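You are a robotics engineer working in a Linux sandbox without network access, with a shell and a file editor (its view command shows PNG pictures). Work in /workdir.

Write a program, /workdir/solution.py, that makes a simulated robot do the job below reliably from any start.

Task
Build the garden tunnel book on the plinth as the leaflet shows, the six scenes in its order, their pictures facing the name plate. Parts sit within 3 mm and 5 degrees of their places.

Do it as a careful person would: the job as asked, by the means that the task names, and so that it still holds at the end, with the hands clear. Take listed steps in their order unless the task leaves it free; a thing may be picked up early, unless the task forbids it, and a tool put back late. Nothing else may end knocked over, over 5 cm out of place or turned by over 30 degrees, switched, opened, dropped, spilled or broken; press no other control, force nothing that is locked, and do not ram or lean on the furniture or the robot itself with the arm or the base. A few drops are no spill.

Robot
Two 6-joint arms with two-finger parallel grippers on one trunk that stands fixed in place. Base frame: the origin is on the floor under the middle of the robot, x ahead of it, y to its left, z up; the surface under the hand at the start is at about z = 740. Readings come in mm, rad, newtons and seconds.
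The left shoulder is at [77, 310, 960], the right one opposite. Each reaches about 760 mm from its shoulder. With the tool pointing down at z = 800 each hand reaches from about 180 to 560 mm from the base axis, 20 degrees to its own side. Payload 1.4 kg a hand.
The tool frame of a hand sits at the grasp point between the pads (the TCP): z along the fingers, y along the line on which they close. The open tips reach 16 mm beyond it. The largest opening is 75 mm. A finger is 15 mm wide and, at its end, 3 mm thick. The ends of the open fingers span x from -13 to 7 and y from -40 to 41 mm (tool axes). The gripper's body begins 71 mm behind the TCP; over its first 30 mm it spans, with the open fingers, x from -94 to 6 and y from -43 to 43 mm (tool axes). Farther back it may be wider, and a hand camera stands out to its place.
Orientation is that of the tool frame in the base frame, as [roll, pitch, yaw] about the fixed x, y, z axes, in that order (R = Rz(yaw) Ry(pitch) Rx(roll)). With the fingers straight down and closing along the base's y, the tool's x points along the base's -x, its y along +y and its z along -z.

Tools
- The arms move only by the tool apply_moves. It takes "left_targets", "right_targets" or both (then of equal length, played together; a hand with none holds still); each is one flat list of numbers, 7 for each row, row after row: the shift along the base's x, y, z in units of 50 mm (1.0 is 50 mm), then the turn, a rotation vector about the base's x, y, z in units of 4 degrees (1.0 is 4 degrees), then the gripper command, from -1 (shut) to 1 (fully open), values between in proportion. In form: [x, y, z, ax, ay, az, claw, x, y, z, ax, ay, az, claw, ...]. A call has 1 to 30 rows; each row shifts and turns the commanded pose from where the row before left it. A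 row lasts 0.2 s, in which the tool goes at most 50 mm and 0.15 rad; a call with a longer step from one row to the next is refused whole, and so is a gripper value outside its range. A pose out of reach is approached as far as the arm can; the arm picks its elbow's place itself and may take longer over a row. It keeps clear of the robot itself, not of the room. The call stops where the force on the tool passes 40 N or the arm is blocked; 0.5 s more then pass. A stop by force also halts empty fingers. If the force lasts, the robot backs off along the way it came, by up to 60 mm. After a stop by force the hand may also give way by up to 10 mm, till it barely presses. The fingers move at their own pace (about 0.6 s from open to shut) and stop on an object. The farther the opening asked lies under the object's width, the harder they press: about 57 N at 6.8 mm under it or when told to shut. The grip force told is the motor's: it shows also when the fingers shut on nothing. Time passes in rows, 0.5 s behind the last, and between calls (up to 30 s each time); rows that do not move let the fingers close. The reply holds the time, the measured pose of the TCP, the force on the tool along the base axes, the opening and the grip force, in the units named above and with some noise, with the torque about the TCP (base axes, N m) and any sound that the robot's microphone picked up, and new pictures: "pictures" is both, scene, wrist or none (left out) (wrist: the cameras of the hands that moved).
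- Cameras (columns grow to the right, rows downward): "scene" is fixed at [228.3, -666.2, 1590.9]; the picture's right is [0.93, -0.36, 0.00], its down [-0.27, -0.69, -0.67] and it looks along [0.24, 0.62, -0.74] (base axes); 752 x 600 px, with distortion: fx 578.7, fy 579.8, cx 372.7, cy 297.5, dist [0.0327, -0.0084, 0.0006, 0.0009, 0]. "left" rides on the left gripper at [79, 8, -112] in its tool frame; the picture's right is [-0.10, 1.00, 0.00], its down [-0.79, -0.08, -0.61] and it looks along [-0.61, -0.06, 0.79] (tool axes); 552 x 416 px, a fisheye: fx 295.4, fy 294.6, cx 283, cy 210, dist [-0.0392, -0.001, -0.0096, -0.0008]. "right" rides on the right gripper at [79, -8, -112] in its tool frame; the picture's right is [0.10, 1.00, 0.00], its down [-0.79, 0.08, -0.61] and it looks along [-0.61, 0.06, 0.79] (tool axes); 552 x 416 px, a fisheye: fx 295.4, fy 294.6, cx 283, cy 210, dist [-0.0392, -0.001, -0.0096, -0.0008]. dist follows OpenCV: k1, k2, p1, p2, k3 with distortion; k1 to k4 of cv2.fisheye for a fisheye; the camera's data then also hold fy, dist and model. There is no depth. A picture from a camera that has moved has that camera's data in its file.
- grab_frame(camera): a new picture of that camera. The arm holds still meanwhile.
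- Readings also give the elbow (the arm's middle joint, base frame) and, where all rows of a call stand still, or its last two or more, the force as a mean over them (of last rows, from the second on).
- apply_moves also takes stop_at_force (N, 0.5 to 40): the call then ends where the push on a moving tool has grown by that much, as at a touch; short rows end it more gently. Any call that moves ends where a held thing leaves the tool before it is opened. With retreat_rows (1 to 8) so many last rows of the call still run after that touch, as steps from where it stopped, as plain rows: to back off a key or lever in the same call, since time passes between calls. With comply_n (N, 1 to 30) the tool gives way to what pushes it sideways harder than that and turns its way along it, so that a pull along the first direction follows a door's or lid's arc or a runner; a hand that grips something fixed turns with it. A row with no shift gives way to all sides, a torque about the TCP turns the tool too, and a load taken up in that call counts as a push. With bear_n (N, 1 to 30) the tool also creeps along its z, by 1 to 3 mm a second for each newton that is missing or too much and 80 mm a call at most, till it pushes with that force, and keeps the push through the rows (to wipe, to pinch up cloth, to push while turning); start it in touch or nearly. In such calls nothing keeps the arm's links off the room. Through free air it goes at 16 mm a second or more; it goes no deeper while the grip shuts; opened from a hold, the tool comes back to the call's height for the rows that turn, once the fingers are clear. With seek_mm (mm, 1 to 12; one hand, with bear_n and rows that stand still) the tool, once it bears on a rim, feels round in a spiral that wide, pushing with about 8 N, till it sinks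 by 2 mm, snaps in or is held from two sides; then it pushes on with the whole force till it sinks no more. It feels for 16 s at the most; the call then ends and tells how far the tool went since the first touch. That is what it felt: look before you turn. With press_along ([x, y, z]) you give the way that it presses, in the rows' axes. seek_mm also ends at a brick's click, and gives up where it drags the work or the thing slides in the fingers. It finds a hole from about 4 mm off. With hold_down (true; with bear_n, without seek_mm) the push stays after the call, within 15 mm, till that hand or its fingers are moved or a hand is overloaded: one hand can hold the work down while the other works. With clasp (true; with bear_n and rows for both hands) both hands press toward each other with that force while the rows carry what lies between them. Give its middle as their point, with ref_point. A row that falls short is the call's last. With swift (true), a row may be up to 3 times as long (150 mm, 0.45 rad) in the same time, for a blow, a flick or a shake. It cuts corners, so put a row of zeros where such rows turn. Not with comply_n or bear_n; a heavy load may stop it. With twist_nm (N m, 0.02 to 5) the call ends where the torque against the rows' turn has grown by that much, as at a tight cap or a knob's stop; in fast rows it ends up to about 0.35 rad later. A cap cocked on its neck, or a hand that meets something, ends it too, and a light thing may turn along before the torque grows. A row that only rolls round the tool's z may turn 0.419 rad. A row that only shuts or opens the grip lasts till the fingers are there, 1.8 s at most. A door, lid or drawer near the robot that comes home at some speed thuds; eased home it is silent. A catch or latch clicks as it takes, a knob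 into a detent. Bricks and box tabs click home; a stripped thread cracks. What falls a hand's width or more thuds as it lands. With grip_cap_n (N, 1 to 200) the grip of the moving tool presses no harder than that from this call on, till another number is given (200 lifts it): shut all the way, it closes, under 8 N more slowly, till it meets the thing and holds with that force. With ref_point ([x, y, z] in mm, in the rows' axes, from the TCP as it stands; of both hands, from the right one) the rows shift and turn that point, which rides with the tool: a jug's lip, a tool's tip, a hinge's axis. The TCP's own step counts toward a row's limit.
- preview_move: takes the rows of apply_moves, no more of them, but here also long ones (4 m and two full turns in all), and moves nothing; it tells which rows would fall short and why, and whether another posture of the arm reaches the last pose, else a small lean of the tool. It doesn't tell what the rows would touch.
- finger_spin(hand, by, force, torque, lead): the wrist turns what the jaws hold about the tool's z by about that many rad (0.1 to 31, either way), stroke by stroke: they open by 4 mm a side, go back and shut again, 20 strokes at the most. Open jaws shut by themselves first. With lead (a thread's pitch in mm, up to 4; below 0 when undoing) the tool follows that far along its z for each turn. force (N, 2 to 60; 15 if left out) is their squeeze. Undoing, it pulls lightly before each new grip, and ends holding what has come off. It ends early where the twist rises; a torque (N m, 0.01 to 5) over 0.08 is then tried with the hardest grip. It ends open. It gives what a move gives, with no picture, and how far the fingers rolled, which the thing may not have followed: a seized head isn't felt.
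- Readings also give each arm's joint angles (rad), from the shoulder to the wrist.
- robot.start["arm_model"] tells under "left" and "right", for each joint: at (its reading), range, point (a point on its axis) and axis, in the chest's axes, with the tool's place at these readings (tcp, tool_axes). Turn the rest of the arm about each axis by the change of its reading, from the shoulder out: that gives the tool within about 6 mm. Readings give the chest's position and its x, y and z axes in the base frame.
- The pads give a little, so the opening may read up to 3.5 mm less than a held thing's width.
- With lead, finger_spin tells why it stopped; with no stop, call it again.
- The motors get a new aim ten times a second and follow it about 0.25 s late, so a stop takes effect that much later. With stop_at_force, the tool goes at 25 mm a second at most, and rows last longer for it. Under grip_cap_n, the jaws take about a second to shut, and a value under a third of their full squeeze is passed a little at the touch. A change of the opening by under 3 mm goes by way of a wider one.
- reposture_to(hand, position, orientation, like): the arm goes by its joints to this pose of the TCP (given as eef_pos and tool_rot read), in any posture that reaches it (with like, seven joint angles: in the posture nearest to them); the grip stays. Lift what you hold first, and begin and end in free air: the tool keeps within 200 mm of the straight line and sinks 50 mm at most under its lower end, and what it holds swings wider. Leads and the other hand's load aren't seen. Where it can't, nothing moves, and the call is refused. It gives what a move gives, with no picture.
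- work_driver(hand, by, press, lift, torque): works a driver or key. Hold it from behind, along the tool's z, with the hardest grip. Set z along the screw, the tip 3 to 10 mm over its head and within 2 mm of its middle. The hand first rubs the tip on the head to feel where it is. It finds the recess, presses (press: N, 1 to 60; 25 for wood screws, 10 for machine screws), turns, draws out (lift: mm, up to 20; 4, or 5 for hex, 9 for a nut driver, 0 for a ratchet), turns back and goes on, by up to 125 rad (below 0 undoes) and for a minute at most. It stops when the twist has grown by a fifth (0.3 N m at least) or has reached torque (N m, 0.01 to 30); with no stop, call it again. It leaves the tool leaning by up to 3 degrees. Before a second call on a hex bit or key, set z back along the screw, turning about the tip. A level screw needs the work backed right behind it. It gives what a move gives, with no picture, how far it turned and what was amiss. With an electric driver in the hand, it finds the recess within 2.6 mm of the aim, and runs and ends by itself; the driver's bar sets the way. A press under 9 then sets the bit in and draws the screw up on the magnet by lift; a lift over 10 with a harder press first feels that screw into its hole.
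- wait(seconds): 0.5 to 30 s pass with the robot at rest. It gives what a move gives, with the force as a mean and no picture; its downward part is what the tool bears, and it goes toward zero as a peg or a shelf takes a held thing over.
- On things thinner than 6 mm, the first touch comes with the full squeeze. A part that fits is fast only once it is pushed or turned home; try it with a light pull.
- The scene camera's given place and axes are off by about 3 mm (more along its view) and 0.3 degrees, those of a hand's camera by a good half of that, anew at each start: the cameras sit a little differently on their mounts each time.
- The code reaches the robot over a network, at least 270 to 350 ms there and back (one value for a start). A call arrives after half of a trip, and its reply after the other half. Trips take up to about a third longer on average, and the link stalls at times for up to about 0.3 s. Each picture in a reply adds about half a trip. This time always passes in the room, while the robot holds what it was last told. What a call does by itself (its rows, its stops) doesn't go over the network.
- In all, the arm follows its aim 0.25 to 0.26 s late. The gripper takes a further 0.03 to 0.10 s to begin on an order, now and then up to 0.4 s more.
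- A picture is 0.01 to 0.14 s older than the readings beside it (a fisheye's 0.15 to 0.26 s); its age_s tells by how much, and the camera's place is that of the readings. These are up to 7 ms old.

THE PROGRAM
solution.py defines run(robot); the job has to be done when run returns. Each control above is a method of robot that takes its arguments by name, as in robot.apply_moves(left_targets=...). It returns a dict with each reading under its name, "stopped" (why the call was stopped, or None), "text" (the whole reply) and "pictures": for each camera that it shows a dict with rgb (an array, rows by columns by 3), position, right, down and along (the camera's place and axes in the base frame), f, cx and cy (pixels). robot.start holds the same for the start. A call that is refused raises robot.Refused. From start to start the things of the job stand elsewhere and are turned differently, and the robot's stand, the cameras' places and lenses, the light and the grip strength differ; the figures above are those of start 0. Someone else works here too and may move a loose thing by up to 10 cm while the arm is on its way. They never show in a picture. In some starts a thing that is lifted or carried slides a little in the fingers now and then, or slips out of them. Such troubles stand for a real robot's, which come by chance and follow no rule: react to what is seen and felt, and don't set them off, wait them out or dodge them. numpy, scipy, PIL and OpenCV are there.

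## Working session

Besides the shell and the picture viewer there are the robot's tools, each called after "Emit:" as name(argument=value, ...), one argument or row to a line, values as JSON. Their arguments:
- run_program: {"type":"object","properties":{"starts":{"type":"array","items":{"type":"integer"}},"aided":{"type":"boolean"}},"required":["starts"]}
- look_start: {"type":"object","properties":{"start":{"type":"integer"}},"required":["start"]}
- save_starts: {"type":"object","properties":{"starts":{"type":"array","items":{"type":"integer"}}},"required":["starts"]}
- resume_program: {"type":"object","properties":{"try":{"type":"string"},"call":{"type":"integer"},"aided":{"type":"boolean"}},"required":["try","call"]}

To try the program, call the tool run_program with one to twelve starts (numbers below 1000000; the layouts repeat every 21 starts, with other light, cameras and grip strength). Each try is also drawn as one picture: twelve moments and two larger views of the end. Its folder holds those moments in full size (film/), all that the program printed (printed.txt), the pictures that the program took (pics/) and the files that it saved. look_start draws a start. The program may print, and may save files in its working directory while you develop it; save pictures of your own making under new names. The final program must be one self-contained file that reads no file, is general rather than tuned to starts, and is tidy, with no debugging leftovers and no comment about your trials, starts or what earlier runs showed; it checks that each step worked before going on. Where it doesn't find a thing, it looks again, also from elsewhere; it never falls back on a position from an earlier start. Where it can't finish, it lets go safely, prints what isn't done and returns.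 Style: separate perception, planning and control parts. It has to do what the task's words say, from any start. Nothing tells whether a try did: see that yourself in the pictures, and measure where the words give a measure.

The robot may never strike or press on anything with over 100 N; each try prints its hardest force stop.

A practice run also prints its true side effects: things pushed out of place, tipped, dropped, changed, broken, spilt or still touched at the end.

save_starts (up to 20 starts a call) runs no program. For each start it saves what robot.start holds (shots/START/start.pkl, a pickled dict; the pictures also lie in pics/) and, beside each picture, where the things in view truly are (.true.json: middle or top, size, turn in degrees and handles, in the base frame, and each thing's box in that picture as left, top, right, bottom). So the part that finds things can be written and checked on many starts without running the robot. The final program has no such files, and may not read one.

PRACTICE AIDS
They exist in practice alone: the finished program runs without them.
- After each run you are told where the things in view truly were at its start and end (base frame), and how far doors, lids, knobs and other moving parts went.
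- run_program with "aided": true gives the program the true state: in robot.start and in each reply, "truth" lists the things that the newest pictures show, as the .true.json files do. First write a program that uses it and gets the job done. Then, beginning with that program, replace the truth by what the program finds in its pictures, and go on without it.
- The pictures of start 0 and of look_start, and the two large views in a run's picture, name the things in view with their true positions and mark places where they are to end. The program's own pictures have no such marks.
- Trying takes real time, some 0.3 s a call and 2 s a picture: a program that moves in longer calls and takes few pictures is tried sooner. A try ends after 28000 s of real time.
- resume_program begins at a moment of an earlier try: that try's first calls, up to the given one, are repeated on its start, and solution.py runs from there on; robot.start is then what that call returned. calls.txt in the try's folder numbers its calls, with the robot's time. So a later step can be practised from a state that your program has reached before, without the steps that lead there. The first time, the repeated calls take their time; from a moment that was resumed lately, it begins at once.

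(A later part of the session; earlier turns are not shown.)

```bash
cd /workdir; cat src/d_world.py
```

```text
# ---------------------------------------------------------------- perception: the estimate

class Body:
    """A rigid thing whose pose is estimated relative to what carries it."""

    def __init__(self, world, name, shape=None):
        self.world, self.name, self.shape = world, name, shape
        self.rows = world.add_rows(np.zeros(6))
        self.parent = self.anchor = self.pivot = None
        self.lost = True

    def put(self, parent, local, doubt, pivot=np.eye(4)):
        """Starts the body's estimate anew; the doubt is about the axes of its pivot."""
        self.parent, self.anchor, self.pivot, self.lost = parent, local @ pivot, inv(pivot), False
        self.world.reset(self.rows, doubt)

    def forget(self):
        """Marks the body as missing; its pose stays the one that it had last."""
        self.put(None, self.pose(), np.zeros(6))
        self.lost = True

    def local(self):
        return self.anchor @ step(self.world.state[self.rows]) @ self.pivot

    def pose(self):
        return self.parent.pose() @ self.local() if self.parent else self.local()

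    def root(self):
        """The thing that carries this one and stands on the table or is held."""
        return self.parent.root() if isinstance(self.parent, Body) else self

    def found(self):
        return not self.root().lost

    def outer(self):
        return apply(self.pose(), self.shape.vertices)

    def motions(self):
        """How each number of the estimate moves the body."""
        if not self.parent:
            motions, carrier = np.zeros((6, len(self.world.state))), np.eye(4)
        else:
            motions, carrier = self.parent.motions(), self.parent.pose()
        motions[:, self.rows] += adjoint(carrier @ self.anchor @ shift(*self.world.state[self.rows][:3]))
        return motions


class Finger(Body):
    """The only kind of body whose edges count where the gripper covers the picture."""


class Hand:
    """A tool's true pose: its reading, corrected for the errors of the arm's foot, joints and links.
    The joints' errors turn the tool everywhere, but hardly shift it in the middle of its work."""
    OFFSET, SAG, STRETCH = [1, 1, 1.3, 3, 2.5, 2.5], [0.7] * 3, [1.0] * 3
    PLAY = np.array([0.08, 0.08, 0.08, 0.12, 0.12, 0.15])

    def __init__(self, world, side, start):
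        self.world, self.side = world, side
        self.arm = Arm(start["arm_model"][side], np.array(start["chest position"]))
        middle = shift(500, 0.75 * self.arm.base[1], 800)
        joints = self.arm.solve(middle @ DOWN)[0]
        _, points, axes = self.arm.chain(joints)
        self.usual_loads = self.arm.loads(joints)
        self.usual_shifts = np.radians(np.cross(axes, middle[:3, 3] - points)).T
        self.foot = Body(world, side + " foot")
        self.foot.put(None, middle, (3, 3, 3, 0.6, 0.6, 0.6))
        self.rows = world.add_rows(np.r_[self.OFFSET, self.PLAY, self.SAG, self.STRETCH])
        self.shape = Shape(palm_pieces())
        self.fingers = [Finger(world, side + " finger", Shape(finger_pieces(sign))) for sign in (-1, 1)]
        self.reading = self.joints = self.opening = self.known = None
        self.read(start)
        self.camera = Body(world, side + " camera")
        mount = inv(self.reading) @ Picture(start["pictures"][side]).pose
        self.camera.put(self, mount, (1.5, 1.5, 1.5, 0.2, 0.2, 0.2))

    def read(self, reply):
        joints = np.array(reply[self.side + "_joint angles"])[Arm.MOVING]
        if self.joints is not None:
            self.world.fade(self.rows[6:12], np.exp(-np.sqrt(np.abs(joints - self.joints).max() / 0.5)), self.PLAY)
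        rot = Rotation.from_euler("xyz", reply[self.side + "_tool_rot"]).as_matrix()
        self.joints, self.reading, self.known = joints, frame(rot, reply[self.side + "_eef_pos"]), None
        self.opening = reply[self.side + "_opening"]
        for finger, sign in zip(self.fingers, (-1, 1)):
            finger.put(self, shift(y=sign * self.opening / 2), (0.2, 0.4, 0.2, 0.1, 0.1, 0.1))

    def correct(self, reading, joints):
        """The true pose for a reading, and how the arm's errors move it."""
        errors = self.world.state[self.rows]
        loads = self.arm.loads(joints) - self.usual_loads
        angles = errors[:6] + errors[6:12] + np.r_[0, loads * errors[12:15], 0, 0]
        bent, points, axes = self.arm.chain(joints + np.radians(angles))
        links = np.diff(points[1:5], axis=0)
        links /= np.linalg.norm(links, axis=1, keepdims=True)
        moved = errors[15:] @ links - self.usual_shifts @ errors[:6]
        turns = np.r_[np.radians(np.cross(points + moved, axes)).T, axes.T]
        motions = np.c_[turns, turns, turns[:, 1:4] * loads, np.r_[links.T, np.zeros((3, 3))]]
        motions[:3, :6] -= self.usual_shifts
        foot = self.foot.pose() @ inv(self.foot.anchor)
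        return foot @ shift(*moved) @ bent @ inv(self.arm.chain(joints)[0]) @ reading, adjoint(foot) @ motions

    def current(self):
        if self.known is None or self.known[0] is not self.world.state:
            self.known = self.world.state, self.correct(self.reading, self.joints)
        return self.known[1]

    def pose(self):
        return self.current()[0]

    def motions(self):
        motions = self.foot.motions()
        motions[:, self.rows] = self.current()[1]
        return motions

    def reading_for(self, pose):
        """The reading at which the tool truly has this pose."""
        reading = pose
        for _ in range(3):
            reading = reading @ inv(self.correct(reading, self.arm.solve(reading)[0])[0]) @ pose
        return reading


class World:
    """A Kalman filter over the arms' errors and all things' poses."""
    MISFIT = np.array([0.15, 0.15, 0.15, 0.15, 0.15, 0.15])
    LIMITS = (14, 10, 7, 5, 3.3, 2.2, 1.4, 0.9, 0.6)

    def __init__(self, start):
        self.state, self.spread = np.zeros(0), np.zeros((0, 0))
        self.hands = {side: Hand(self, side, start) for side in SIDES}
        self.things = {name: Body(self, name, shape) for name, shape in kit().items()}
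        for holders in BOARDS.values():
            for name in holders:
                self.stand(self.things[name])

    def stand(self, part, lean=0):
        """Starts anew on a part that stands in its holder, where a thin one can lean either way."""
        board, holder = self.holder(part)
        doubt = (1.5, 1, 0.4, 0.3, 1, 0.5) if part.name in WALLS else (1, 0.5, 0.4, 1 if lean else 3.5, 0.3, 0.6)
        part.put(board, holder @ turn(x=lean), doubt)

    def holder(self, part):
        """The board that a part comes on and its place there; none for a thing that comes on the table."""
        return next(((self.things[board], shift(*holders[part.name], HOLDER_FLOOR))
                     for board, holders in BOARDS.items() if part.name in holders), None)

    def jostle(self, body):
        """Allows for what a touch may have done to a thing on the table and to the parts in its holders."""
        if not body.parent:
            self.loosen(body, (2.5, 2.5, 0, 0, 0, 0.8))
        if body.name in BOARDS:
            for part in self.riders(body):
                self.stand(part)

    def other(self, hand):
        return self.hands[SIDES[hand.side == "left"]]

    def add_rows(self, doubt):
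        rows = len(self.state) + np.arange(len(doubt))
        self.state, self.spread = np.pad(self.state, (0, len(rows))), np.pad(self.spread, (0, len(rows)))
        self.reset(rows, doubt)
        return rows

    def fade(self, rows, kept, doubt):
        """Keeps only a share of what is known about these rows."""
        self.state = self.state.copy()
        self.state[rows] *= kept
        self.spread[rows] *= kept
        self.spread[:, rows] *= kept
        self.spread[rows, rows] += (1 - kept ** 2) * np.square(doubt)

    def reset(self, rows, doubt):
        self.fade(rows, 0, doubt)

    def loosen(self, body, doubt):
        self.spread[body.rows, body.rows] += np.square(doubt)

    def placed(self):
        return [body for body in self.things.values() if body.found()]

    def missing(self):
        return [body for body in self.things.values() if body.lost]

    def held(self, hand):
        return next((body for body in self.things.values() if body.parent is hand), None)

    def riders(self, body):
        return [rider for thing in self.things.values() if thing.parent is body
                for rider in [thing] + self.riders(thing)]

    def solids(self, spared=()):
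        hands = list(self.hands.values())
        bodies = self.placed() + hands + hands[0].fingers + hands[1].fingers
        return [(body.shape, body.pose()) for body in bodies if body not in spared]

    def save(self):
        places = {body: (body.parent, body.anchor, body.pivot, body.lost) for body in self.things.values()}
        return self.state.copy(), self.spread.copy(), places

    def restore(self, saved):
        self.state, self.spread = saved[0].copy(), saved[1].copy()
        for body, place in saved[2].items():
            body.parent, body.anchor, body.pivot, body.lost = place

    def mask(self, hand, picture):
        """The pixels that the camera's own gripper may cover."""
        mask = np.zeros(picture.rgb.shape[:2], np.uint8)
        view = inv(hand.camera.pose())
        for body in hand.fingers + [hand]:
            pixels = picture.project(apply(view @ body.pose(), body.shape.points))
            cv2.fillConvexPoly(mask, cv2.convexHull(pixels.round().astype(np.int32)), 1)
        return cv2.dilate(mask, np.ones((5, 5), np.uint8)) > 0

    def relative(self, bodies, viewer):
        """How the estimate moves each body, about its own middle, relative to the viewer."""
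        own = viewer.motions()
        return np.concatenate([adjoint(inv(body.pose() @ shift(*body.shape.middle))) @ (body.motions() - own)
                               for body in bodies])

    def outlines(self, hand, picture, bodies):
        camera, solids, mask = hand.camera.pose(), self.solids(), self.mask(hand, picture)
        found = [Outline(body, picture, camera, solids, mask) for body in bodies]
        return [outline for outline in found if len(outline.index) > 8]

    def observe(self, hand, picture, bodies):
        """Fits the bodies' edges to a picture, coarse to fine. Returns the outline of each body in view."""
        prior, outlines, moved, widest = self.state, [], np.inf, np.inf
        for limit in self.LIMITS:
            if limit > 1.5 * widest:
                continue
            if moved > 0.7:
                outlines, moved = self.outlines(hand, picture, bodies), 0
            if not outlines:
                self.state = prior
                return {}
            links = self.relative([outline.body for outline in outlines], hand.camera)
            spread = links @ self.spread @ links.T + np.diag(np.tile(self.MISFIT ** 2, len(outlines)))
            blocks = [slice(6 * k, 6 * k + 6) for k in range(len(outlines))]
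            for outline, block in zip(outlines, blocks):
                outline.search(hand.camera.pose(), spread[block, block], limit)
            widest = max(outline.width.max() for outline in outlines)
            before, motion = links @ (self.state - prior), np.zeros(len(spread))
            info, pull = np.zeros_like(spread), np.zeros(len(spread))
            for _ in range(5):
                for outline, block in zip(outlines, blocks):
                    info[block, block], pull[block] = outline.match(motion[block])
                    if limit < 1 and outline.score < 0.3:
                        info[block, block], pull[block] = 0, 0
                gain = np.linalg.inv(np.eye(len(spread)) + info @ spread)
                change = gain @ (pull + info @ before)
                motion = spread @ change - before
            self.state = prior + self.spread @ links.T @ change
            moved += max(np.abs(outline.slopes @ motion[block]).max() for outline, block in zip(outlines, blocks))
        shared = links @ self.spread
        self.spread = self.spread - shared.T @ gain @ info @ shared
        self.spread = (self.spread + self.spread.T) / 2
        return {outline.body: outline for outline in outlines}

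    def survey(self, hand, picture):
        """Fits all that should be in view. Returns the outline of each body."""
        return self.observe(hand, picture, self.placed() + ([] if self.held(hand) else hand.fingers))

    def group(self, body):
        """The shapes of a thing and of all that it carries, with their poses relative to it."""
        def local(thing):
            return np.eye(4) if thing is body else local(thing.parent) @ thing.local()
        return [(thing.shape, local(thing)) for thing in [body] + self.riders(body)]

    def scan(self, hand, picture, spared=(), floor=TABLE):
        return Scan(picture, hand.camera.pose(), self.solids(spared), self.mask(hand, picture), floor)

    def set_down(self, body, pose, doubt=100):
        """Starts anew on a thing that stands on the table. Only the roof can lie askew, on a board's edge."""
        high, askew = (4, 4) if body.name == "roof" else (0.1, 0.05)
        height = BOARD_TOP / 2 if body.name == "roof" else 0
        body.put(None, shift(z=height) @ level(pose), (doubt, doubt, high, askew, askew, min(doubt, 20)))

    def confirm(self, hand, picture, body, guess, least):
        """Keeps a guess at a missing body's place only if enough of its edges show and bear it out."""
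        saved = self.save()
        guess()
        outlines = self.observe(hand, picture, [body] + self.riders(body))
        note("  fit", scores(outlines), unstep(body.pose()))  # DEV
        if extent(outlines, [body]) < least or support(outlines, [body]) < 0.55:
            self.restore(saved)

    def discover(self, hand, picture):
        """Searches a picture for the missing things that stand on the table, the clearest first."""
        missing = [body for body in self.missing() if not self.holder(body)]
        while missing:
            scan = self.scan(hand, picture)
            merit, pose, body = max(((*scan.anywhere(self.group(body)), body) for body in missing),
                                    key=lambda match: match[0])
            note("discover", body.name, merit, unstep(pose))  # DEV
            if merit < 0.2:
                return
            if body.name == "plinth" and body.anchor is not None and gap(pose, body.pose())[1] > 90:
                pose = pose @ turn(z=180)   # from above, its two ends look alike
            missing.remove(body)
            self.confirm(hand, picture, body, functools.partial(self.set_down, body, pose), 150)

    def discover_on_book(self, hand, picture, roof):
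        """Searches for a roof that lies askew on the walls."""
        top = self.things["plinth"].pose() @ shift(z=108)
        merit, pose = self.scan(hand, picture, floor=top[2, 3]).nearby(self.group(roof), top)
        note("on book", merit, unstep(pose))  # DEV
        if merit > 0.2:
            self.confirm(hand, picture, roof, functools.partial(roof.put, None, pose, (20, 20, 8, 8, 8, 10)), 150)

    def discover_fallen(self, hand, picture, wall, scans, spot):
        """Searches for a wall that lies or leans anywhere. Its edges tell which way round it is."""
        merit, rough = tumbled(scans, wall.shape, spot)
        note("tumbled", merit, apply(rough, wall.shape.middle), rough[:3, 0])  # DEV
        if merit < 0.08:
            return
        saved, middle, fits = self.save(), shift(*wall.shape.middle), []
        for flip, roll in itertools.product((0, 180), range(0, 360, 90)):
            wall.put(None, rough @ middle @ turn(z=flip) @ turn(x=roll) @ inv(middle), np.full(6, 8), middle)
            outlines = self.observe(hand, picture, [wall])
            fits.append((extent(outlines, [wall]) * (support(outlines, [wall]) - 0.4), wall.pose()))
            note("   way", flip, roll, scores(outlines))  # DEV
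            self.restore(saved)
        _, pose = max(fits, key=lambda fit: fit[0])
        self.confirm(hand, picture, wall, functools.partial(wall.put, None, pose, np.full(6, 4), middle), 100)

    def guesses(self, hand, picture, body):
        """The ways in which a body may have moved unseen, each as a change of the estimate."""
        def pushed():
            scan = self.scan(hand, picture, [body] + self.riders(body))
            self.set_down(body, scan.nearby(self.group(body), body.pose())[1])

        if not body.parent:
            return [lambda: self.loosen(body, np.full(6, 8))] if body.name in WALLS else [pushed]
        if isinstance(body.parent, Hand):
            return [lambda: self.loosen(body, (8, 0.5, 8, 2, 12, 1))]
        if body.parent.name in BOARDS:
            return [lambda: self.stand(body, 4), lambda: self.stand(body, -4)]
        return [lambda: self.loosen(body, (3, 3, 6, 3, 3, 2))]

    def track(self, hand, picture, *things):
        """Fits a picture. Where one of the things or its carrier fits badly, tries whether it has moved.
        Returns the outline of each body in view."""
        prior = self.save()
        outlines = self.survey(hand, picture)
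        for thing in dict.fromkeys([thing.root() for thing in things] + list(things)):
            bodies = [thing] + self.riders(thing)
            for guess in self.guesses(hand, picture, thing):
                length, share = extent(outlines, bodies), support(outlines, bodies)
                if length < 30 or share > 0.5:
                    break
                fitted = self.save()
                self.restore(prior)
                guess()
                changed = self.save()
                others = self.survey(hand, picture)
                better = support(others, bodies)
                note("   second guess", thing.name, length, share, extent(others, bodies), better)  # DEV
                if better > 0.5 and better * extent(others, bodies) > 1.3 * share * length + 10:
                    prior, outlines = changed, others
                else:
                    self.restore(fitted)
        note("   look", hand.side[0], things[0].name, scores(outlines))  # DEV
        return outlines

    def plate_side(self, hand, picture):
        """The sign of y at the plinth's end that bears the name plate; 0 if no end is in plain view."""
        camera, pose = hand.camera.pose(), self.things["plinth"].pose()
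        eye = apply(inv(pose), camera[:3, 3])
        side = np.sign(eye[1])
        spots = np.array(corners(range(-66, 67, 4), (side * 60.5,), (18, 21)))
        points = apply(inv(camera) @ pose, spots)
        far, pixels = np.linalg.norm(points, axis=1), picture.project(points)
        slant = (abs(eye[1]) - 60) / far.mean()
        if slant < 0.3 or not picture.shows(pixels).all():
            return 0
        columns, rows = pixels.astype(int).T
        depth, _ = cast(self.solids(), camera, points / far[:, None])
        free = ~self.mask(hand, picture)[rows, columns] & (depth > far - 3)
        if free.mean() < 0.8:
            return 0
        tones, off = tone(picture.sample(pixels[None])[0]), np.abs(spots[:, 0])
        contrast = np.median(tones[free & (off < 27)], 0) - np.median(tones[free & (off > 33)], 0)
        note("plate", side, slant, contrast)  # DEV
        self.contrast = side, slant, contrast  # DEV
        brassy = contrast @ (1, -0.5, 1)
        return side if brassy > 0.45 else -side if brassy < 0.2 else 0


def extent(outlines, bodies):
    """How many points along the bodies' edges a picture should show."""
    return sum(outlines[body].share.sum() for body in bodies if body in outlines)


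def support(outlines, bodies):
    """The share of the bodies' visible edges that a picture bears out."""
    hits = sum(outlines[body].share @ outlines[body].hits for body in bodies if body in outlines)
    return hits / max(extent(outlines, bodies), 1)


def refuted(views, part):
    """Whether pictures bear out far fewer of a part's edges than they should. A scene's edges are often faint."""
    least = 0.2 if part.name in SCENES else 0.45
    return sum(extent(outlines, [part]) * (least - support(outlines, [part])) for outlines in views) > 10
```

```bash
cd /workdir; cat src/h_job.py
```

```text
# ---------------------------------------------------------------- control: the job

class Builder:
    """Carries out the leaflet's steps and checks each of them."""
    ORDER = (*WALLS, *SCENES, "roof", "crest")
    TRIES = 6

    def __init__(self, robot):
        self.start = robot.start  # DEV
        self.world = World(robot.start)
        self.driver = Driver(robot, self.world)
        self.hands = list(self.world.hands.values())
        self.plinth = self.world.things["plinth"]
        self.parts = [self.world.things[name] for name in self.ORDER]
        self.grip = None
        self.homes = {}   # where each part has been taken from
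        self.scans = []   # the pictures of a search for a fallen wall

    def steps(self):
        return [self.survey, self.bring_plinth, self.read_plate,
                *(functools.partial(self.fit, part) for part in self.parts), self.inspect]

    def attempt(self, task):
        """Does a step. After a trouble it takes stock and tries again, a few times."""
        for count in range(self.TRIES):
            try:
                if count:
                    self.take_stock()
                return task()
            except Trouble as trouble:
                print(trouble)
        raise Trouble("too many tries")

    # finding things

    def look(self, hand, body, *others):
        """Takes a picture to update the estimate. Returns the outline of each body in view."""
        return self.world.track(hand, self.driver.snap(hand), body, *others)

    def sight(self, hand, body):
        """Looks at a body. Returns how well the picture bears out its carrier and all that stands on that."""
        return support(self.look(hand, body), [body.root()] + self.world.riders(body.root()))

    def verify(self, part, views):
        if refuted(views, part):
            part.forget()
            raise Trouble(f"the {part.name} is not to be seen where it was put")

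    def overview(self, hand, spot, yaw):
        """Looks down on a spot: fits the known things, forgets those that are gone and searches for the missing."""
        world, pose = self.world, plan_overview(hand, spot, yaw)
        if pose is None:
            return
        self.driver.travel(hand, pose, Driver.OPEN)
        picture = self.driver.snap(hand)
        outlines = world.survey(hand, picture)
        note("   view", hand.side[0], scores(outlines))  # DEV
        for body in [body for body in outlines if not body.parent and extent(outlines, [body]) > 150]:
            if support(outlines, [body]) < 0.5 and support(world.track(hand, picture, body), [body]) < 0.3:
                body.forget()
        for part in self.homes:
            for seat in [self.homes[part]] + seats_of(world, part.name):
                if part.lost and seat.carrier and seat.carrier.found():
                    guess = functools.partial(part.put, seat.carrier, seat.local, (1, 1, 3, 3, 2, 1))
                    world.confirm(hand, picture, part, guess, 40)
        world.discover(hand, picture)
        for part in world.missing():
            if part.name in WALLS:
                self.scans = self.scans[-2:] + [world.scan(hand, picture)]
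                world.discover_fallen(hand, picture, part, self.scans, spot)
            elif part.name == "roof" and world.riders(self.plinth):
                world.discover_on_book(hand, picture, part)

    def survey(self):
        """Looks over the table with both hands."""
        for hand in self.hands:
            side = np.sign(hand.arm.base[1])
            for spot, yaw in (((530, 280 * side), 60), ((540, 280 * side), 0), ((450, 0), 70)):
                self.overview(hand, spot, yaw)
        self.search()

    def search(self):
        """Looks for what is missing, first round where it was last, then all over the table."""
        self.scans = []
        spots = [body.pose()[:2, 3] + offset for offset in ((0, 0), (-50, -80), (-50, 80))
                 for body in self.world.missing() if body.anchor is not None]
        for spot, yaw in itertools.product(spots + corners((520, 340), (0, 180, -180, 400, -400)), (30, 80)):
            hand = self.world.hands[SIDES[int(spot[1] < 0)]]
            if self.world.missing():
                self.overview(self.world.other(hand) if self.world.held(hand) else hand, spot, yaw)
        if self.world.missing():
            raise Trouble("cannot find: " + ", ".join(body.name for body in self.world.missing()))

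    def take_stock(self):
        """Notes whether a part has left the fingers, and finds again what is lost."""
        for hand in self.hands:
            if self.world.held(hand) and hand.opening < EMPTY:
                self.world.held(hand).forget()
                self.driver.set_jaws(hand, self.grip.handle.opening)
        self.search()

    def watch(self, hand, target, facing):
        """Takes a picture of a face at the plinth, with the other hand out of the way; none if it can't."""
        other = self.world.other(hand)
        self.driver.make_way(other)
        view = plan_watch(self.world, hand, target, facing, [rest_pose(other)])
        if view is None:
            return None
        self.driver.travel(hand, view, Driver.OPEN)
        return self.driver.snap(hand)

    def read_plate(self):
        """Finds the end of the plinth that bears the name plate."""
        pose = self.plinth.pose()
        for hand in sorted(self.hands, key=lambda hand: -abs(pose[:2, 1] @ (pose[:2, 3] - hand.arm.base[:2]))):
            picture = self.watch(hand, pose[:3, 3], pose[:3, 1])
            if picture and support(self.world.track(hand, picture, self.plinth), [self.plinth]) > 0.5:
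                side = self.world.plate_side(hand, picture)
                if side:
                    self.plinth.pivot = self.plinth.pivot @ turn(z=180 * (side > 0))
                    return
        self.plinth.forget()
        raise Trouble("cannot see the name plate")

    def inspect(self):
        """Looks at the finished book with both hands and puts right what is out of place."""
        for part in self.parts:
            self.world.loosen(part, (0.3, 0.3, 0.5, 0.3, 0.3, 0.3))
        roof, crest, views = *self.parts[-2:], []
        for hand in reversed(self.hands):
            pose = self.plinth.pose()
            picture = self.watch(hand, pose[:3, 3] + (0, 0, 90), pose[:3, 1])
            if picture:
                views.append(self.world.track(hand, picture, roof, crest))
        note("final", *(f"{part.name} {unstep(inv(self.plinth.pose()) @ part.pose())}\n" for part in self.parts))  # DEV
        self.verify(roof, views)
        self.verify(crest, views)
        self.fit(crest)
        if self.undone():
            raise Trouble("out of place: " + ", ".join(self.undone()))

    def undone(self):
        return [part.name for part in self.parts if not seated(self.world, part)]

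    # taking hold

    def aim(self, body, grip):
        """Looks at a thing from above its handle. Returns where the fingertips are, in the handle's axes."""
        hand, before = grip.hand, body.pose() @ grip.handle.pose
        if self.sight(hand, body) < 0.35:
            body.root().forget()
            raise Trouble(f"the {body.name} is not where it was")
        if gap(before, body.pose() @ grip.handle.pose)[0] > 25:
            raise Trouble(f"the {body.name} has been moved")
        off = apply(inv(body.pose() @ grip.handle.pose) @ hand.pose(), TIPS)[0]
        note("   aim", off, "lean", unstep(body.local())[3], "joints", hand.joints)  # DEV
        return off

    def seize(self, body, grip):
        """Brings the fingers down on both sides of a handle and shuts them; gently, if that tips the thing."""
        hand, handle, driver = grip.hand, grip.handle, self.driver

        def rungs(above):
            way = (body.pose() @ handle.pose)[:3, 2]
            return ladder(hand, body.pose() @ grip.held, handle.below + above, way)[::-1]

        def centred():
            off = self.aim(body, grip)
            return np.hypot(off[0] / 2, off[1]) < handle.play / 2

        driver.travel(hand, rungs(3 + RUNG)[0], handle.opening)
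        sure = centred() and handle.play > 5
        for _ in range(4):
            driver.follow(hand, rungs(3)[:1])
            if sure or centred():
                break
        driver.glide(hand, rungs(3)[1:], 1.2 * RUNG)
        if self.aim(body, grip)[2] > 7:
            driver.lift(hand, RUNG)
            raise Trouble(f"the fingers have not got round the {body.name}")
        pose, lean, _ = grip.tipped(body.pose())
        tool = pose @ grip.held
        note("   closing lean", lean, "abs", unstep(inv(body.root().pose()) @ tool @ inv(grip.held))[3])  # DEV
        if np.linalg.norm(unstep(inv(tool) @ hand.pose())[:3] / (2, 1, 1.5)) > 1.4:
            driver.glide(hand, [tool], 4)
        driver.set_jaws(hand, 0, grip_cap_n=8 if lean > 2 else handle.squeeze)
        note("   shut", hand.opening, unstep(inv(tool) @ hand.pose()))  # DEV
        if not handle.fits(hand.opening):
            driver.set_jaws(hand, handle.opening)
            raise Trouble(f"the fingers have missed the {body.name}")
        return lean > 2

    def take(self, part, grip):
        note("take", part.name, grip.name)  # DEV
        hand, carrier = grip.hand, part.root()
        self.grip = grip
        try:
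            gently = self.seize(part, grip)
            holder = self.world.holder(part)
            self.homes[part] = Seat(*holder, 14) if holder else Seat(None, part.pose(), 0, slack=8)
            part.put(hand, grip.settled(part), (1.5, 0.4, 1.5, 1.5, 2, 0.8), grip.handle.pose)
        finally:
            self.world.jostle(carrier)
        self.driver.glide(hand, [shift(z=10) @ hand.pose()], 5, rest=0)
        self.driver.lift(hand, RUNG)
        if gently:
            self.driver.set_jaws(hand, 0, grip_cap_n=grip.handle.squeeze)
        self.check_hold(part)
        self.look(hand, part)

    def check_hold(self, part):
        """Feels whether a part is still held. A wall that has slid down is held by its thinner top."""
        grip, hand = self.grip, self.grip.hand
        if hand.opening < EMPTY:
            raise Trouble(f"the {part.name} has slipped out")
        if part.name in WALLS and grip.handle is not TAB and TAB.fits(hand.opening):
            print(f"the {part.name} has slid down in the fingers")
            grip.handle = TAB
            part.put(hand, inv(grip.held), (3, 0.4, 3, 1.5, 4, 0.8), TAB.pose)
            self.look(hand, part)

    # the plinth

    def bring_plinth(self):
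        """Slides the plinth to where the arms reach all of its seats. The roof is set aside if it is in the way."""
        roof = self.world.things["roof"]
        for _ in range(5):
            if within_reach(self.world):
                return
            path = plan_slide(self.world)
            if roof.parent in self.hands or not roof.parent and distance_to([roof], swept(self.plinth, path)) < 8:
                self.move(roof, free_seats(self.world, roof, path))
            else:
                self.drag(path)
        raise Trouble("the plinth is not within reach")

    def drag(self, path):
        grip, path = plan_drag(self.world, path)
        if not grip:
            raise Trouble("no hand reaches the plinth")
        note("drag", grip.name, len(path), unstep(path[-1]))  # DEV
        hand, driver = grip.hand, self.driver
        driver.make_way(self.world.other(hand))
        self.seize(self.plinth, grip)
        held = inv(hand.pose()) @ self.plinth.pose()

        def place():
            return level(hand.pose() @ held)

        try:
            driver.glide(hand, [shift(z=12) @ hand.pose()], 6)   # takes most of the weight off the table
            for poses in (path, path[-1:], path[-1:]):
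                far, angle = gap(place(), path[-1])
                note("   drag", far, angle, driver.lag[hand.side], hand.opening)  # DEV
                if far > 6 or angle > 3:
                    driver.glide(hand, [pose @ inv(place()) @ hand.pose() for pose in poses], 12)
        finally:
            if hand.opening > EMPTY:
                driver.relax(hand, 4)
            self.world.set_down(self.plinth, place(), 8)
            driver.set_jaws(hand, grip.handle.opening)
            driver.lift(hand, 6 * RUNG)
        if self.sight(hand, self.plinth) < 0.4:
            self.plinth.forget()
            raise Trouble("the plinth is not where it was left")
        note("   dragged", unstep(self.plinth.pose()), askew(self.world, self.plinth.pose()))  # DEV

    # putting parts in

    def fit(self, part):
        """Brings a part to its place in the book, unless it is there."""
        if seated(self.world, part):
            return
        grip = self.grip
        if part.parent in self.hands and (grip.seat is self.homes[part] or not grip.reaches(grip.seat, 12)):
            self.put_back(part)
        self.move(part, seats_of(self.world, part.name))

    def move(self, part, seats):
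        if part.parent not in self.hands:
            grip = plan_grip(self.world, part, seats)
            if not grip:
                if seats and seats[0].carrier:
                    self.bring_plinth()
                raise Trouble(f"no hand has reached both the {part.name} and its place")
            self.take(part, grip)
        self.insert(part, self.grip)

    def post(self, grip):
        """Sets the idle hand where its camera sees the part go in."""
        watcher, mouth = self.world.other(grip.hand), grip.seat.mouth()
        tools = [mouth @ shift(z=z) @ grip.held for z in (-grip.seat.depth, 40)]
        pose = plan_watch(self.world, watcher, mouth[:3, 3] + (0, 0, 10), (mouth @ grip.handle.pose)[:3, 1], tools)
        if pose is not None and gap(pose, watcher.pose())[0] > 25:
            self.driver.travel(watcher, pose, Driver.OPEN)

    def measure(self, part, grip, doubt=None):
        """Looks at a held part and its seat with both cameras. Returns its offset from the seat's mouth."""
        self.check_hold(part)
        if doubt:
            self.world.loosen(part, doubt)
        seat, before = grip.seat, grip.seat.mouth()
        carriers = [seat.carrier.root()] if seat.carrier else []
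        views = [self.look(hand, part, *carriers) for hand in (self.world.other(grip.hand), grip.hand)]
        note("  offset", *seat.offset(part), unstep(inv(seat.mouth()) @ part.pose()), "in hand", unstep(inv(grip.handle.pose) @ grip.held @ part.local() @ grip.handle.pose))  # DEV
        if refuted(views, part) and seat is not self.homes[part]:
            grip.seat = self.homes[part]
            raise Trouble(f"the {part.name} has shifted in the fingers and has to go back")
        if gap(before, seat.mouth())[0] > 15:
            raise Trouble(f"the {part.name}'s place has been moved")
        return seat.offset(part)

    def insert(self, part, grip):
        """Carries a held part over its seat, lines it up by sight and lowers it in."""
        hand, seat, driver = grip.hand, grip.seat, self.driver

        def goal(height):
            return grip.tipped(seat.mouth() @ shift(z=height))[0] @ inv(part.local())

        for legs in (1, 2, 3):
            self.check_hold(part)
            if legs > 1 and grip.handle.below > 20:   # it can have slid far without dropping out
                self.look(hand, part)
            driver.travel(hand, goal(14), legs=legs)
        self.post(grip)
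        self.measure(part, grip, (2, 0.2, 2, 0.5, 3, 0.3))
        for height in (6, 2.5, 2.5, 2.5, 2.5):
            driver.glide(hand, [goal(height)], 4)
            off, above = self.measure(part, grip)
            if off < seat.slack and above < 5:
                break
        for height, pace in ((-min(12, seat.depth - 3), 3), (-seat.depth - 0.7, 8)):
            driver.glide(hand, [goal(height)], pace)
            off, above = self.measure(part, grip, (0.5, 0.1, 1, 0.3, 1, 0.2))
            if above > max(height, -seat.depth) + 6:
                raise Trouble(f"the {part.name} has not gone in")
        if above > 1.2 - seat.depth:
            driver.glide(hand, [goal(-seat.depth - 1.5)], 3)
        self.release(part, grip)

    def release(self, part, grip):
        hand, seat = grip.hand, grip.seat
        self.driver.set_jaws(hand, grip.handle.parting)
        part.put(seat.carrier, seat.local, np.array([1, 1, 1.2, 0.8, 0.8, 0.5]) * seat.slack)
        self.driver.lift(hand, grip.handle.below + 24)
        self.verify(part, [self.look(self.world.other(hand), part)])
        note("  seated", 1, seat.offset(part)[0], seat.offset(part)[1] + seat.depth, unstep(inv(seat.local) @ part.local()))  # DEV
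        if not seat.holds(part):
            raise Trouble(f"the {part.name} is not seated")

    def put_back(self, part):
        """Returns a held part to where it was taken from; failing that, lets go of it there."""
        self.grip.seat = self.homes[part]
        for _ in range(3):
            try:
                return self.insert(part, self.grip)
            except Trouble as trouble:
                print(trouble)
            if part.parent not in self.hands or self.grip.hand.opening < EMPTY:
                break
        self.driver.set_jaws(self.grip.hand, self.grip.handle.opening)
        part.forget()
        raise Trouble(f"the {part.name} has not gone back to where it was")

    def withdraw(self):
        """Empties the hands and takes them clear."""
        tasks = [functools.partial(self.put_back, part) for part in self.parts if part.parent in self.hands]
        tasks += [functools.partial(self.driver.make_way, hand) for hand in self.hands]
        for task in tasks:
            try:
                task()
            except Trouble as trouble:
                print(trouble)


def run(robot):
    builder = Builder(robot)
    try:
        for task in builder.steps():
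            builder.attempt(task)
    except Trouble:
        print("not done: " + ", ".join(builder.undone() or ["the last check"]))
    builder.withdraw()
```

```bash
cd /workdir; cat src/f_planning.py
```

```text
# ---------------------------------------------------------------- planning: grips and seats

TIP = 15.0     # from the tool's grasp point to the fingertips
EMPTY = 0.4    # fingers that are nearer to each other hold nothing
ROOM = 0.04    # the least distance of a joint from its limit


@dataclasses.dataclass(eq=False)
class Handle:
    """Where fingertips take a thing: x lies along the pads, y across them, and they come down along z."""
    pose: np.ndarray
    width: float
    below: float                       # how far it lies under the thing's top
    play: float                        # the gap on either side as the fingers come
    ease: float = 3.5                  # the same as they leave
    squeeze: float = 30                # N
    tilts: range = range(-15, 36, 5)   # how the hand may tilt about y
    leans: range = range(25)           # how the thing may be tipped about x

    @property
    def opening(self):
        return self.width + 2 * self.play

    @property
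    def parting(self):
        return self.width + 2 * self.ease

    def tool(self, flip, tilt):
        return self.pose @ turn(z=flip) @ turn(y=-tilt) @ DOWN @ shift(z=-TIP)

    def fits(self, opening):
        return max(EMPTY, self.width - 3.5) < opening < self.width + 2.5


RIMS = [Handle(shift(x, 0, 17) @ turn(z=90), 17, 9, 2.8, squeeze=200) for x in both(65.5)]
TAB = Handle(shift(z=89) @ turn(z=90), 8, 11, 8)   # holds a wall that has slid down in the fingers


def tab_ends(angle):
    """The narrow sides of a wall's tab, for fingers that come at an angle and rest on the wall's top."""
    slope = np.sin(np.radians(angle))
    pose = shift(-3 * slope, 0, 90.3 + 6.3 * abs(slope)) @ turn(y=angle)
    return Handle(pose, 40, 10, 8, squeeze=200, tilts=range(1), leans=range(1))


def handles_of(part):
    if part.name in SCENES:
        return [Handle(shift(z=58), 2.2, 16, 9)]
    if part.name == "crest":
        return [Handle(shift(z=28), 4, 19, 10)]
    if part.name == "roof":
        return [Handle(shift(z=9), 24, 13, 12)]
    fallen = [] if part.parent else [tab_ends(angle) for angle in range(-70, 71, 5)]
    return [Handle(shift(3.5, 0, 52) @ turn(z=90), 15, 48, 8, ease=8)] + fallen


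class Seat:
    """Where a part belongs. Its mouth is the pose at which the part begins to enter, between its guides."""

    def __init__(self, carrier, local, depth, guides=(), slack=1.3):
        self.carrier, self.local, self.depth, self.guides, self.slack = carrier, local, depth, guides, slack

    def mouth(self):
        pose = (self.carrier.pose() if self.carrier else np.eye(4)) @ self.local @ shift(z=self.depth)
        if self.guides:
            a, b = (apply(inv(pose) @ body.pose(), point) for body, point in self.guides)
            pose = pose @ shift(*(a + b)[:2] / 2) @ turn(z=np.degrees(np.arctan((a - b)[1] / (a - b)[0])))
        return pose

    def pose(self):
        return self.mouth() @ shift(z=-self.depth)

    def offset(self, part):
        """How far the part's foot is off sideways, and how high it is above the mouth."""
        foot = part.shape.vertices[part.shape.vertices[:, 2] < 0.1]
        offsets = apply(inv(self.mouth()) @ part.pose(), foot) - foot
        return float(np.abs(offsets[:, :2]).max()), float(offsets[:, 2].mean())

    def holds(self, part):
        if part.parent is not self.carrier:
            return False
        off, above = self.offset(part)
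        return off < self.slack + 1.5 and above + self.depth < self.slack + 1.2


def seats_of(world, name):
    things = world.things
    plinth = things["plinth"]
    walls = [things[wall] for wall in WALLS if things[wall].parent is plinth and wall != name]
    if name in SCENES:
        y = 40 - 16 * SCENES.index(name)
        guides = [(wall, (4, y * np.sign(wall.local()[1, 1]), 88)) for wall in walls]
        return [Seat(plinth, shift(0, y, 26), 76, guides)]
    if name == "roof":
        guides = [(wall, (0, 0, 98)) for wall in walls]
        return [Seat(plinth, shift(z=102) @ turn(z=yaw), 10, guides) for yaw in (0, 180)]
    if name == "crest":
        roof = things["roof"]
        return [Seat(roof, turn(z=0 if roof.local()[0, 0] > 0 else 180) @ shift(z=6), 16, slack=0.8)]
    slots = [turn(z=yaw) @ shift(-53, 0, 12) for yaw in (0, 180)]
    return [Seat(plinth, slot, 14) for slot in slots if all(gap(slot, wall.local())[0] > 50 for wall in walls)]


def seated(world, part):
    return part.root().name == "plinth" and any(seat.holds(part) for seat in seats_of(world, part.name))


class Grip:
    """A hand's way to hold a handle."""

    def __init__(self, hand, handle, flip, tilt, seat=None):
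        self.hand, self.handle, self.flip, self.tilt, self.seat = hand, handle, flip, tilt, seat
        self.name = "%s flip %d tilt %d" % (hand.side, flip, tilt)  # DEV

    @property
    def held(self):
        """The tool's pose on the thing."""
        return self.handle.tool(self.flip, self.tilt)

    def tipped(self, pose):
        """A thing's pose, tipped about its foot as far as the arm's reach demands; the angle; the joints' room."""
        def tip(lean):
            return pose @ step(np.r_[0, 0, 0, lean * self.handle.pose[:3, 0]])

        way = max((-1, 1), key=lambda sign: self.hand.arm.room(tip(5 * sign) @ self.held))
        for lean in self.handle.leans:
            tool = tip(way * lean) @ self.held
            room = room_at(self.hand, tool, shift(z=10) @ tool)
            if room > ROOM or room < -1.5:
                break
        return tip(way * lean), lean, room

    def settled(self, part):
        """The part's pose in the hand, once the pads have shut on it where it stands."""
        axes = frame(self.handle.pose[:3, :3])
        off = unstep(inv(axes) @ self.held @ inv(self.hand.pose()) @ part.pose() @ axes)
        return inv(self.held) @ axes @ step(off * (1, 0, 1, 0, 1, 0)) @ inv(axes)

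    def reaches(self, seat, slant):
        """Whether the hand can bring its part into a seat, tipped by no more than a slant."""
        _, lean, room = self.tipped(seat.mouth())
        return lean <= slant and room > ROOM and room_at(self.hand, seat.pose() @ self.held) > 0


def room_at(hand, *poses):
    """How far the joints stay from their limits at these poses, both truly and as they are read."""
    return hand.arm.room(*poses, *map(hand.reading_for, poses))


def hand_points(hand, opening):
    """Points on the gripper and its camera, in the tool's frame."""
    fingers = [finger.shape.points[::3] + (0, sign * opening / 2, 0) for finger, sign in zip(hand.fingers, (-1, 1))]
    lens = hand.camera.anchor[:3, 3] + corners((-10, 22), both(15), (-25, 6))
    return np.concatenate(fingers + [hand.shape.points[::3], lens])


def distance_to(bodies, points):
    """About how far points stay from the bodies, up to 40 mm."""
    least = 40
    for body in bodies:
        local = apply(inv(body.pose()), points)
        local = local[((local > body.shape.low - 40) & (local < body.shape.high + 40)).all(1)]
        if len(local):
            least = min(least, body.shape.clearance(local).min())
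    return least


def clearance(world, points, spared=()):
    """How far points stay from the table and from all things but the spared ones."""
    bodies = [body for body in world.placed() if body not in spared]
    return min(points[:, 2].min() - TABLE, distance_to(bodies, points))


def plan_grip(world, part, seats):
    """The easiest way to take a part and bring it to one of its seats."""
    pose, options = part.pose(), []
    upward = [handle for handle in handles_of(part) if (pose @ handle.pose)[2, 2] > 0.6]
    ways = [(handle, tilt) for handle in upward for tilt in handle.tilts]
    for hand, flip, (handle, tilt) in itertools.product(world.hands.values(), (0, 180), ways):
        grip = Grip(hand, handle, flip, tilt)
        taken, lean, room = grip.tipped(pose)
        if room < ROOM or clearance(world, apply(taken @ grip.held, hand_points(hand, handle.opening)), [part]) < 2:
            continue
        for seat in seats:
            low, points = seat.pose() @ grip.held, hand_points(hand, handle.parting)
            if room_at(hand, low) < ROOM or clearance(world, apply(low, points), [part]) < 1.5:
                continue
            _, slant, far = grip.tipped(seat.mouth())
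            if slant <= 5 and far > ROOM:
                cost = abs(tilt - 8) / 10 + (lean + slant) / 2 + 10 * max(0, 0.15 - room) + 10 * max(0, 0.25 - far)
                options.append((cost - 2 * handle.pose[2, 2], Grip(hand, handle, flip, tilt, seat)))
    return cheapest(options)


def cheapest(options):
    return min(options, key=lambda option: option[0], default=(0, None))[1]


# ---------------------------------------------------------------- planning: the plinth's place

REACH = 400.0   # from an arm's foot: here its wrist can turn the two walls to face each other


def askew(world, pose):
    """By how much a pose of the plinth is turned from the line on which the walls are brought."""
    board = world.things["wall board"].pose()[:3, 3]
    base = min((hand.arm.base for hand in world.hands.values()), key=lambda base: np.linalg.norm(board - base))
    return (heading(pose) - np.degrees(np.arctan2(pose[1, 3] - base[1], pose[0, 3] - base[0])) + 90) % 180 - 90


def within_reach(world):
    pose = world.things["plinth"].pose()
    return abs(askew(world, pose)) < 9 and all(
        abs(np.linalg.norm(pose[:2, 3] - hand.arm.base[:2]) - REACH) < 30 for hand in world.hands.values())


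def swept(body, poses):
    """Points round the body's foot at each of these poses."""
    foot = body.shape.points[body.shape.points[:, 2] < 2][::2] * (1, 1, 0) + (0, 0, BOARD_TOP / 2)
    return np.concatenate([apply(pose, foot) for pose in poses])


def plan_slide(world):
    """Poses through which the plinth slides to where both arms reach it, clear of the boards."""
    plinth, options = world.things["plinth"], []
    start, base = plinth.pose(), world.hands["left"].arm.base
    ideal = base[0] + np.sqrt(REACH ** 2 - base[1] ** 2)
    for x, y, late in itertools.product((0, -12, 12), (0, -12, 12, -24, 24), (1, 2, 3)):
        way = (ideal + x, y) - start[:2, 3]
        yaw = -askew(world, shift(*way) @ start)
        path = [shift(share * way[0], share ** late * way[1]) @ start @ turn(z=share ** late * yaw)
                for share in np.linspace(0, 1, 13)[1:]]
        board, roof = (distance_to([world.things[name] for name in names], swept(plinth, path[2:]))
                       for names in (BOARDS, ["roof"]))
        options.append((np.hypot(x, y) + late + 4 * max(0, 25 - board) + 2 * max(0, 25 - max(roof, 0)), path))
    return cheapest(options)


def plan_drag(world, path):
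    """The grip on the plinth's rim that gets farthest along a path, and the poses that it gets to."""
    plinth, options = world.things["plinth"], []
    for hand, rim, flip, tilt in itertools.product(world.hands.values(), RIMS, (0, 180), range(-10, 31, 5)):
        tool, points = rim.tool(flip, tilt), hand_points(hand, rim.opening)
        room, count = room_at(hand, shift(z=12) @ plinth.pose() @ tool), -1
        for pose in [plinth.pose()] + path:
            here = room_at(hand, pose @ tool)
            if min(here, room) < ROOM or clearance(world, apply(pose @ tool, points), [plinth]) < 5:
                break
            room, count = min(room, here), count + 1
        if count > 1:
            cost = abs(tilt) / 10 + 10 * max(0, 0.3 - room) - 10 * count
            options.append((cost, (Grip(hand, rim, flip, tilt), path[:count])))
    return cheapest(options) or (None, [])


def free_seats(world, part, path):
    """Places on the table, near a part, at which it is out of the way of the plinth's path and of all else."""
    others = [body for body in world.placed() if body is not part]
    lane = swept(world.things["plinth"], path)
    poses = [shift(x, y, TABLE) @ turn(z=heading(part.pose()) + yaw)
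             for x, y, yaw in itertools.product((320, 360), range(-320, 321, 40), (0, 90))]
    poses = [pose for pose in poses if distance_to(others, swept(part, [pose])) > 15
             and np.linalg.norm(lane - pose[:3, 3], axis=1).min() > 130]
    return [Seat(None, pose, 0, slack=8) for pose in sorted(poses, key=lambda pose: gap(pose, part.pose())[0])[:8]]


# ---------------------------------------------------------------- planning: paths and views

RUNG = 12.0    # the step in which hands rise and sink
APART = 12.0   # the least distance between the arms on their ways
TIPS = np.array([[0, 0, TIP]])
UP = np.array([0, 0, 1.0])


def rise(hand, pose, load, height, way=UP):
    """Poses that lift the tool until its load is above a height. The hand leans as its reach demands."""
    middle = apply(pose, (load.min(0) + load.max(0)) / 2)
    out = apply(pose, Arm.WRIST)[:2] - hand.arm.base[:2]
    axis = np.array([out[1], -out[0], 0]) / np.linalg.norm(out)
    path, lean = [], 0

    def rung(angle):
        return shift(*middle) @ step(np.r_[RUNG * len(path) * way, angle * axis]) @ shift(*-middle) @ pose

    while not path or apply(path[-1], load)[:, 2].min() < height:
        angles = lean + np.array(sorted(range(50, -51, -1), key=abs))
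        lean = next((angle for angle in angles if room_at(hand, rung(angle)) > ROOM), lean)
        path.append(rung(lean))
    return path


def ladder(hand, pose, far, way=UP):
    """Poses from one upward, until the fingertips have gone that far."""
    return rise(hand, pose, TIPS, apply(pose, TIPS)[0, 2] + (far - 0.5) * way[2], way)


def bridge(hand, start, goal, load):
    """Poses between two others, by way of the joints, on which the load keeps its height."""
    a, b = hand.arm.solve(start)[0], hand.arm.solve(goal)[0]
    count = int(np.abs(b - a).max() / 0.05) + 1
    floor = min(apply(pose, load)[:, 2].min() for pose in (start, goal))
    path = [hand.arm.chain(a + (b - a) * k / count)[0] for k in range(1, count)]
    return [shift(z=max(0, floor - apply(pose, load)[:, 2].min())) @ pose for pose in path]


def route(world, hand, goal):
    """Three legs of poses that take the tool up, over all things and down to a pose."""
    part = world.held(hand)
    load = np.array(corners(both(7), both(hand.opening / 2 + 3), (TIP,)))
    if part:
        load = apply(part.local(), part.shape.vertices)
    tops = [body.outer()[:, 2].max() for body in world.placed() if not isinstance(body.parent, Hand)]
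    height = 20 + (max(tops) if not world.missing() else TABLE + 150)
    up, down = rise(hand, hand.pose(), load, height), rise(hand, goal, load, height)
    return [up[1:], bridge(hand, up[-1], down[-1], load) + down[-1:], down[-2::-1]]


def rest_pose(hand):
    return shift(280, 1.2 * hand.arm.base[1], 950) @ DOWN


def arm_balls(hand, pose):
    """Centres and radii of balls that cover a hand and its forearm."""
    joints = hand.arm.chain(hand.arm.solve(pose)[0])[1]
    own = apply(pose, [(-10, 0, -15), (-45, 0, -85), (-45, 0, -150), (25, 0, -135), (85, 0, -122)])
    return np.r_[own, np.linspace(joints[2], joints[3], 5), joints[4:5]], np.r_[40, 65, 45, 25, 25, [50] * 6]


def arms_apart(hand, pose, other, other_pose):
    (a, a_radii), (b, b_radii) = arm_balls(hand, pose), arm_balls(other, other_pose)
    return (np.linalg.norm(a[:, None] - b, axis=2) - a_radii[:, None] - b_radii).min()


def leeway(world, hand, goal):
    """How far a hand's route to a pose stays from the other arm."""
    other = world.other(hand)
    return min(arms_apart(hand, pose, other, other.pose()) for leg in route(world, hand, goal) for pose in leg)


def view_pose(target, yaw, pitch, distance, aim):
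    """A tool pose whose camera sees the target by an angle off the fingers' direction."""
    pose = turn(z=yaw) @ turn(y=-pitch) @ DOWN
    ray = np.array([-np.sin(np.radians(aim)), 0, np.cos(np.radians(aim))])
    return shift(*target) @ pose @ shift(*-(distance * ray + (79, 0, -112)))


def plan_overview(hand, spot, yaw):
    """Where a hand looks down on a spot of the table as steeply as it can; the yaw counts toward the other hand."""
    for pitch, distance in itertools.product(range(0, 41, 5), (350, 320)):
        pose = view_pose((*spot, TABLE), -yaw * np.sign(hand.arm.base[1]), pitch, distance, 17)
        if room_at(hand, pose) > 0.1:
            return pose
    return None


def plan_watch(world, hand, target, facing, tools):
    """Where a hand has a good view of a face while the other hand takes these poses."""
    options = []
    for yaw, pitch, distance in itertools.product(range(10, 131, 15), (45, 35, 25), (280, 310, 340, 380)):
        pose = view_pose(target, -yaw * np.sign(hand.arm.base[1]), pitch, distance, 22)
        ray = (target - apply(pose, (79, 0, -112))) / distance
        options.append((min(abs(ray @ facing), 0.7) - distance / 500, len(options), pose))
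    for _, _, pose in sorted(options, reverse=True):
        if (room_at(hand, pose) > 0.1 and min(arms_apart(hand, pose, world.other(hand), tool) for tool in tools) > 25
                and clearance(world, apply(pose, hand_points(hand, 75))) > 30 and leeway(world, hand, pose) > APART):
            return pose
    return None
```

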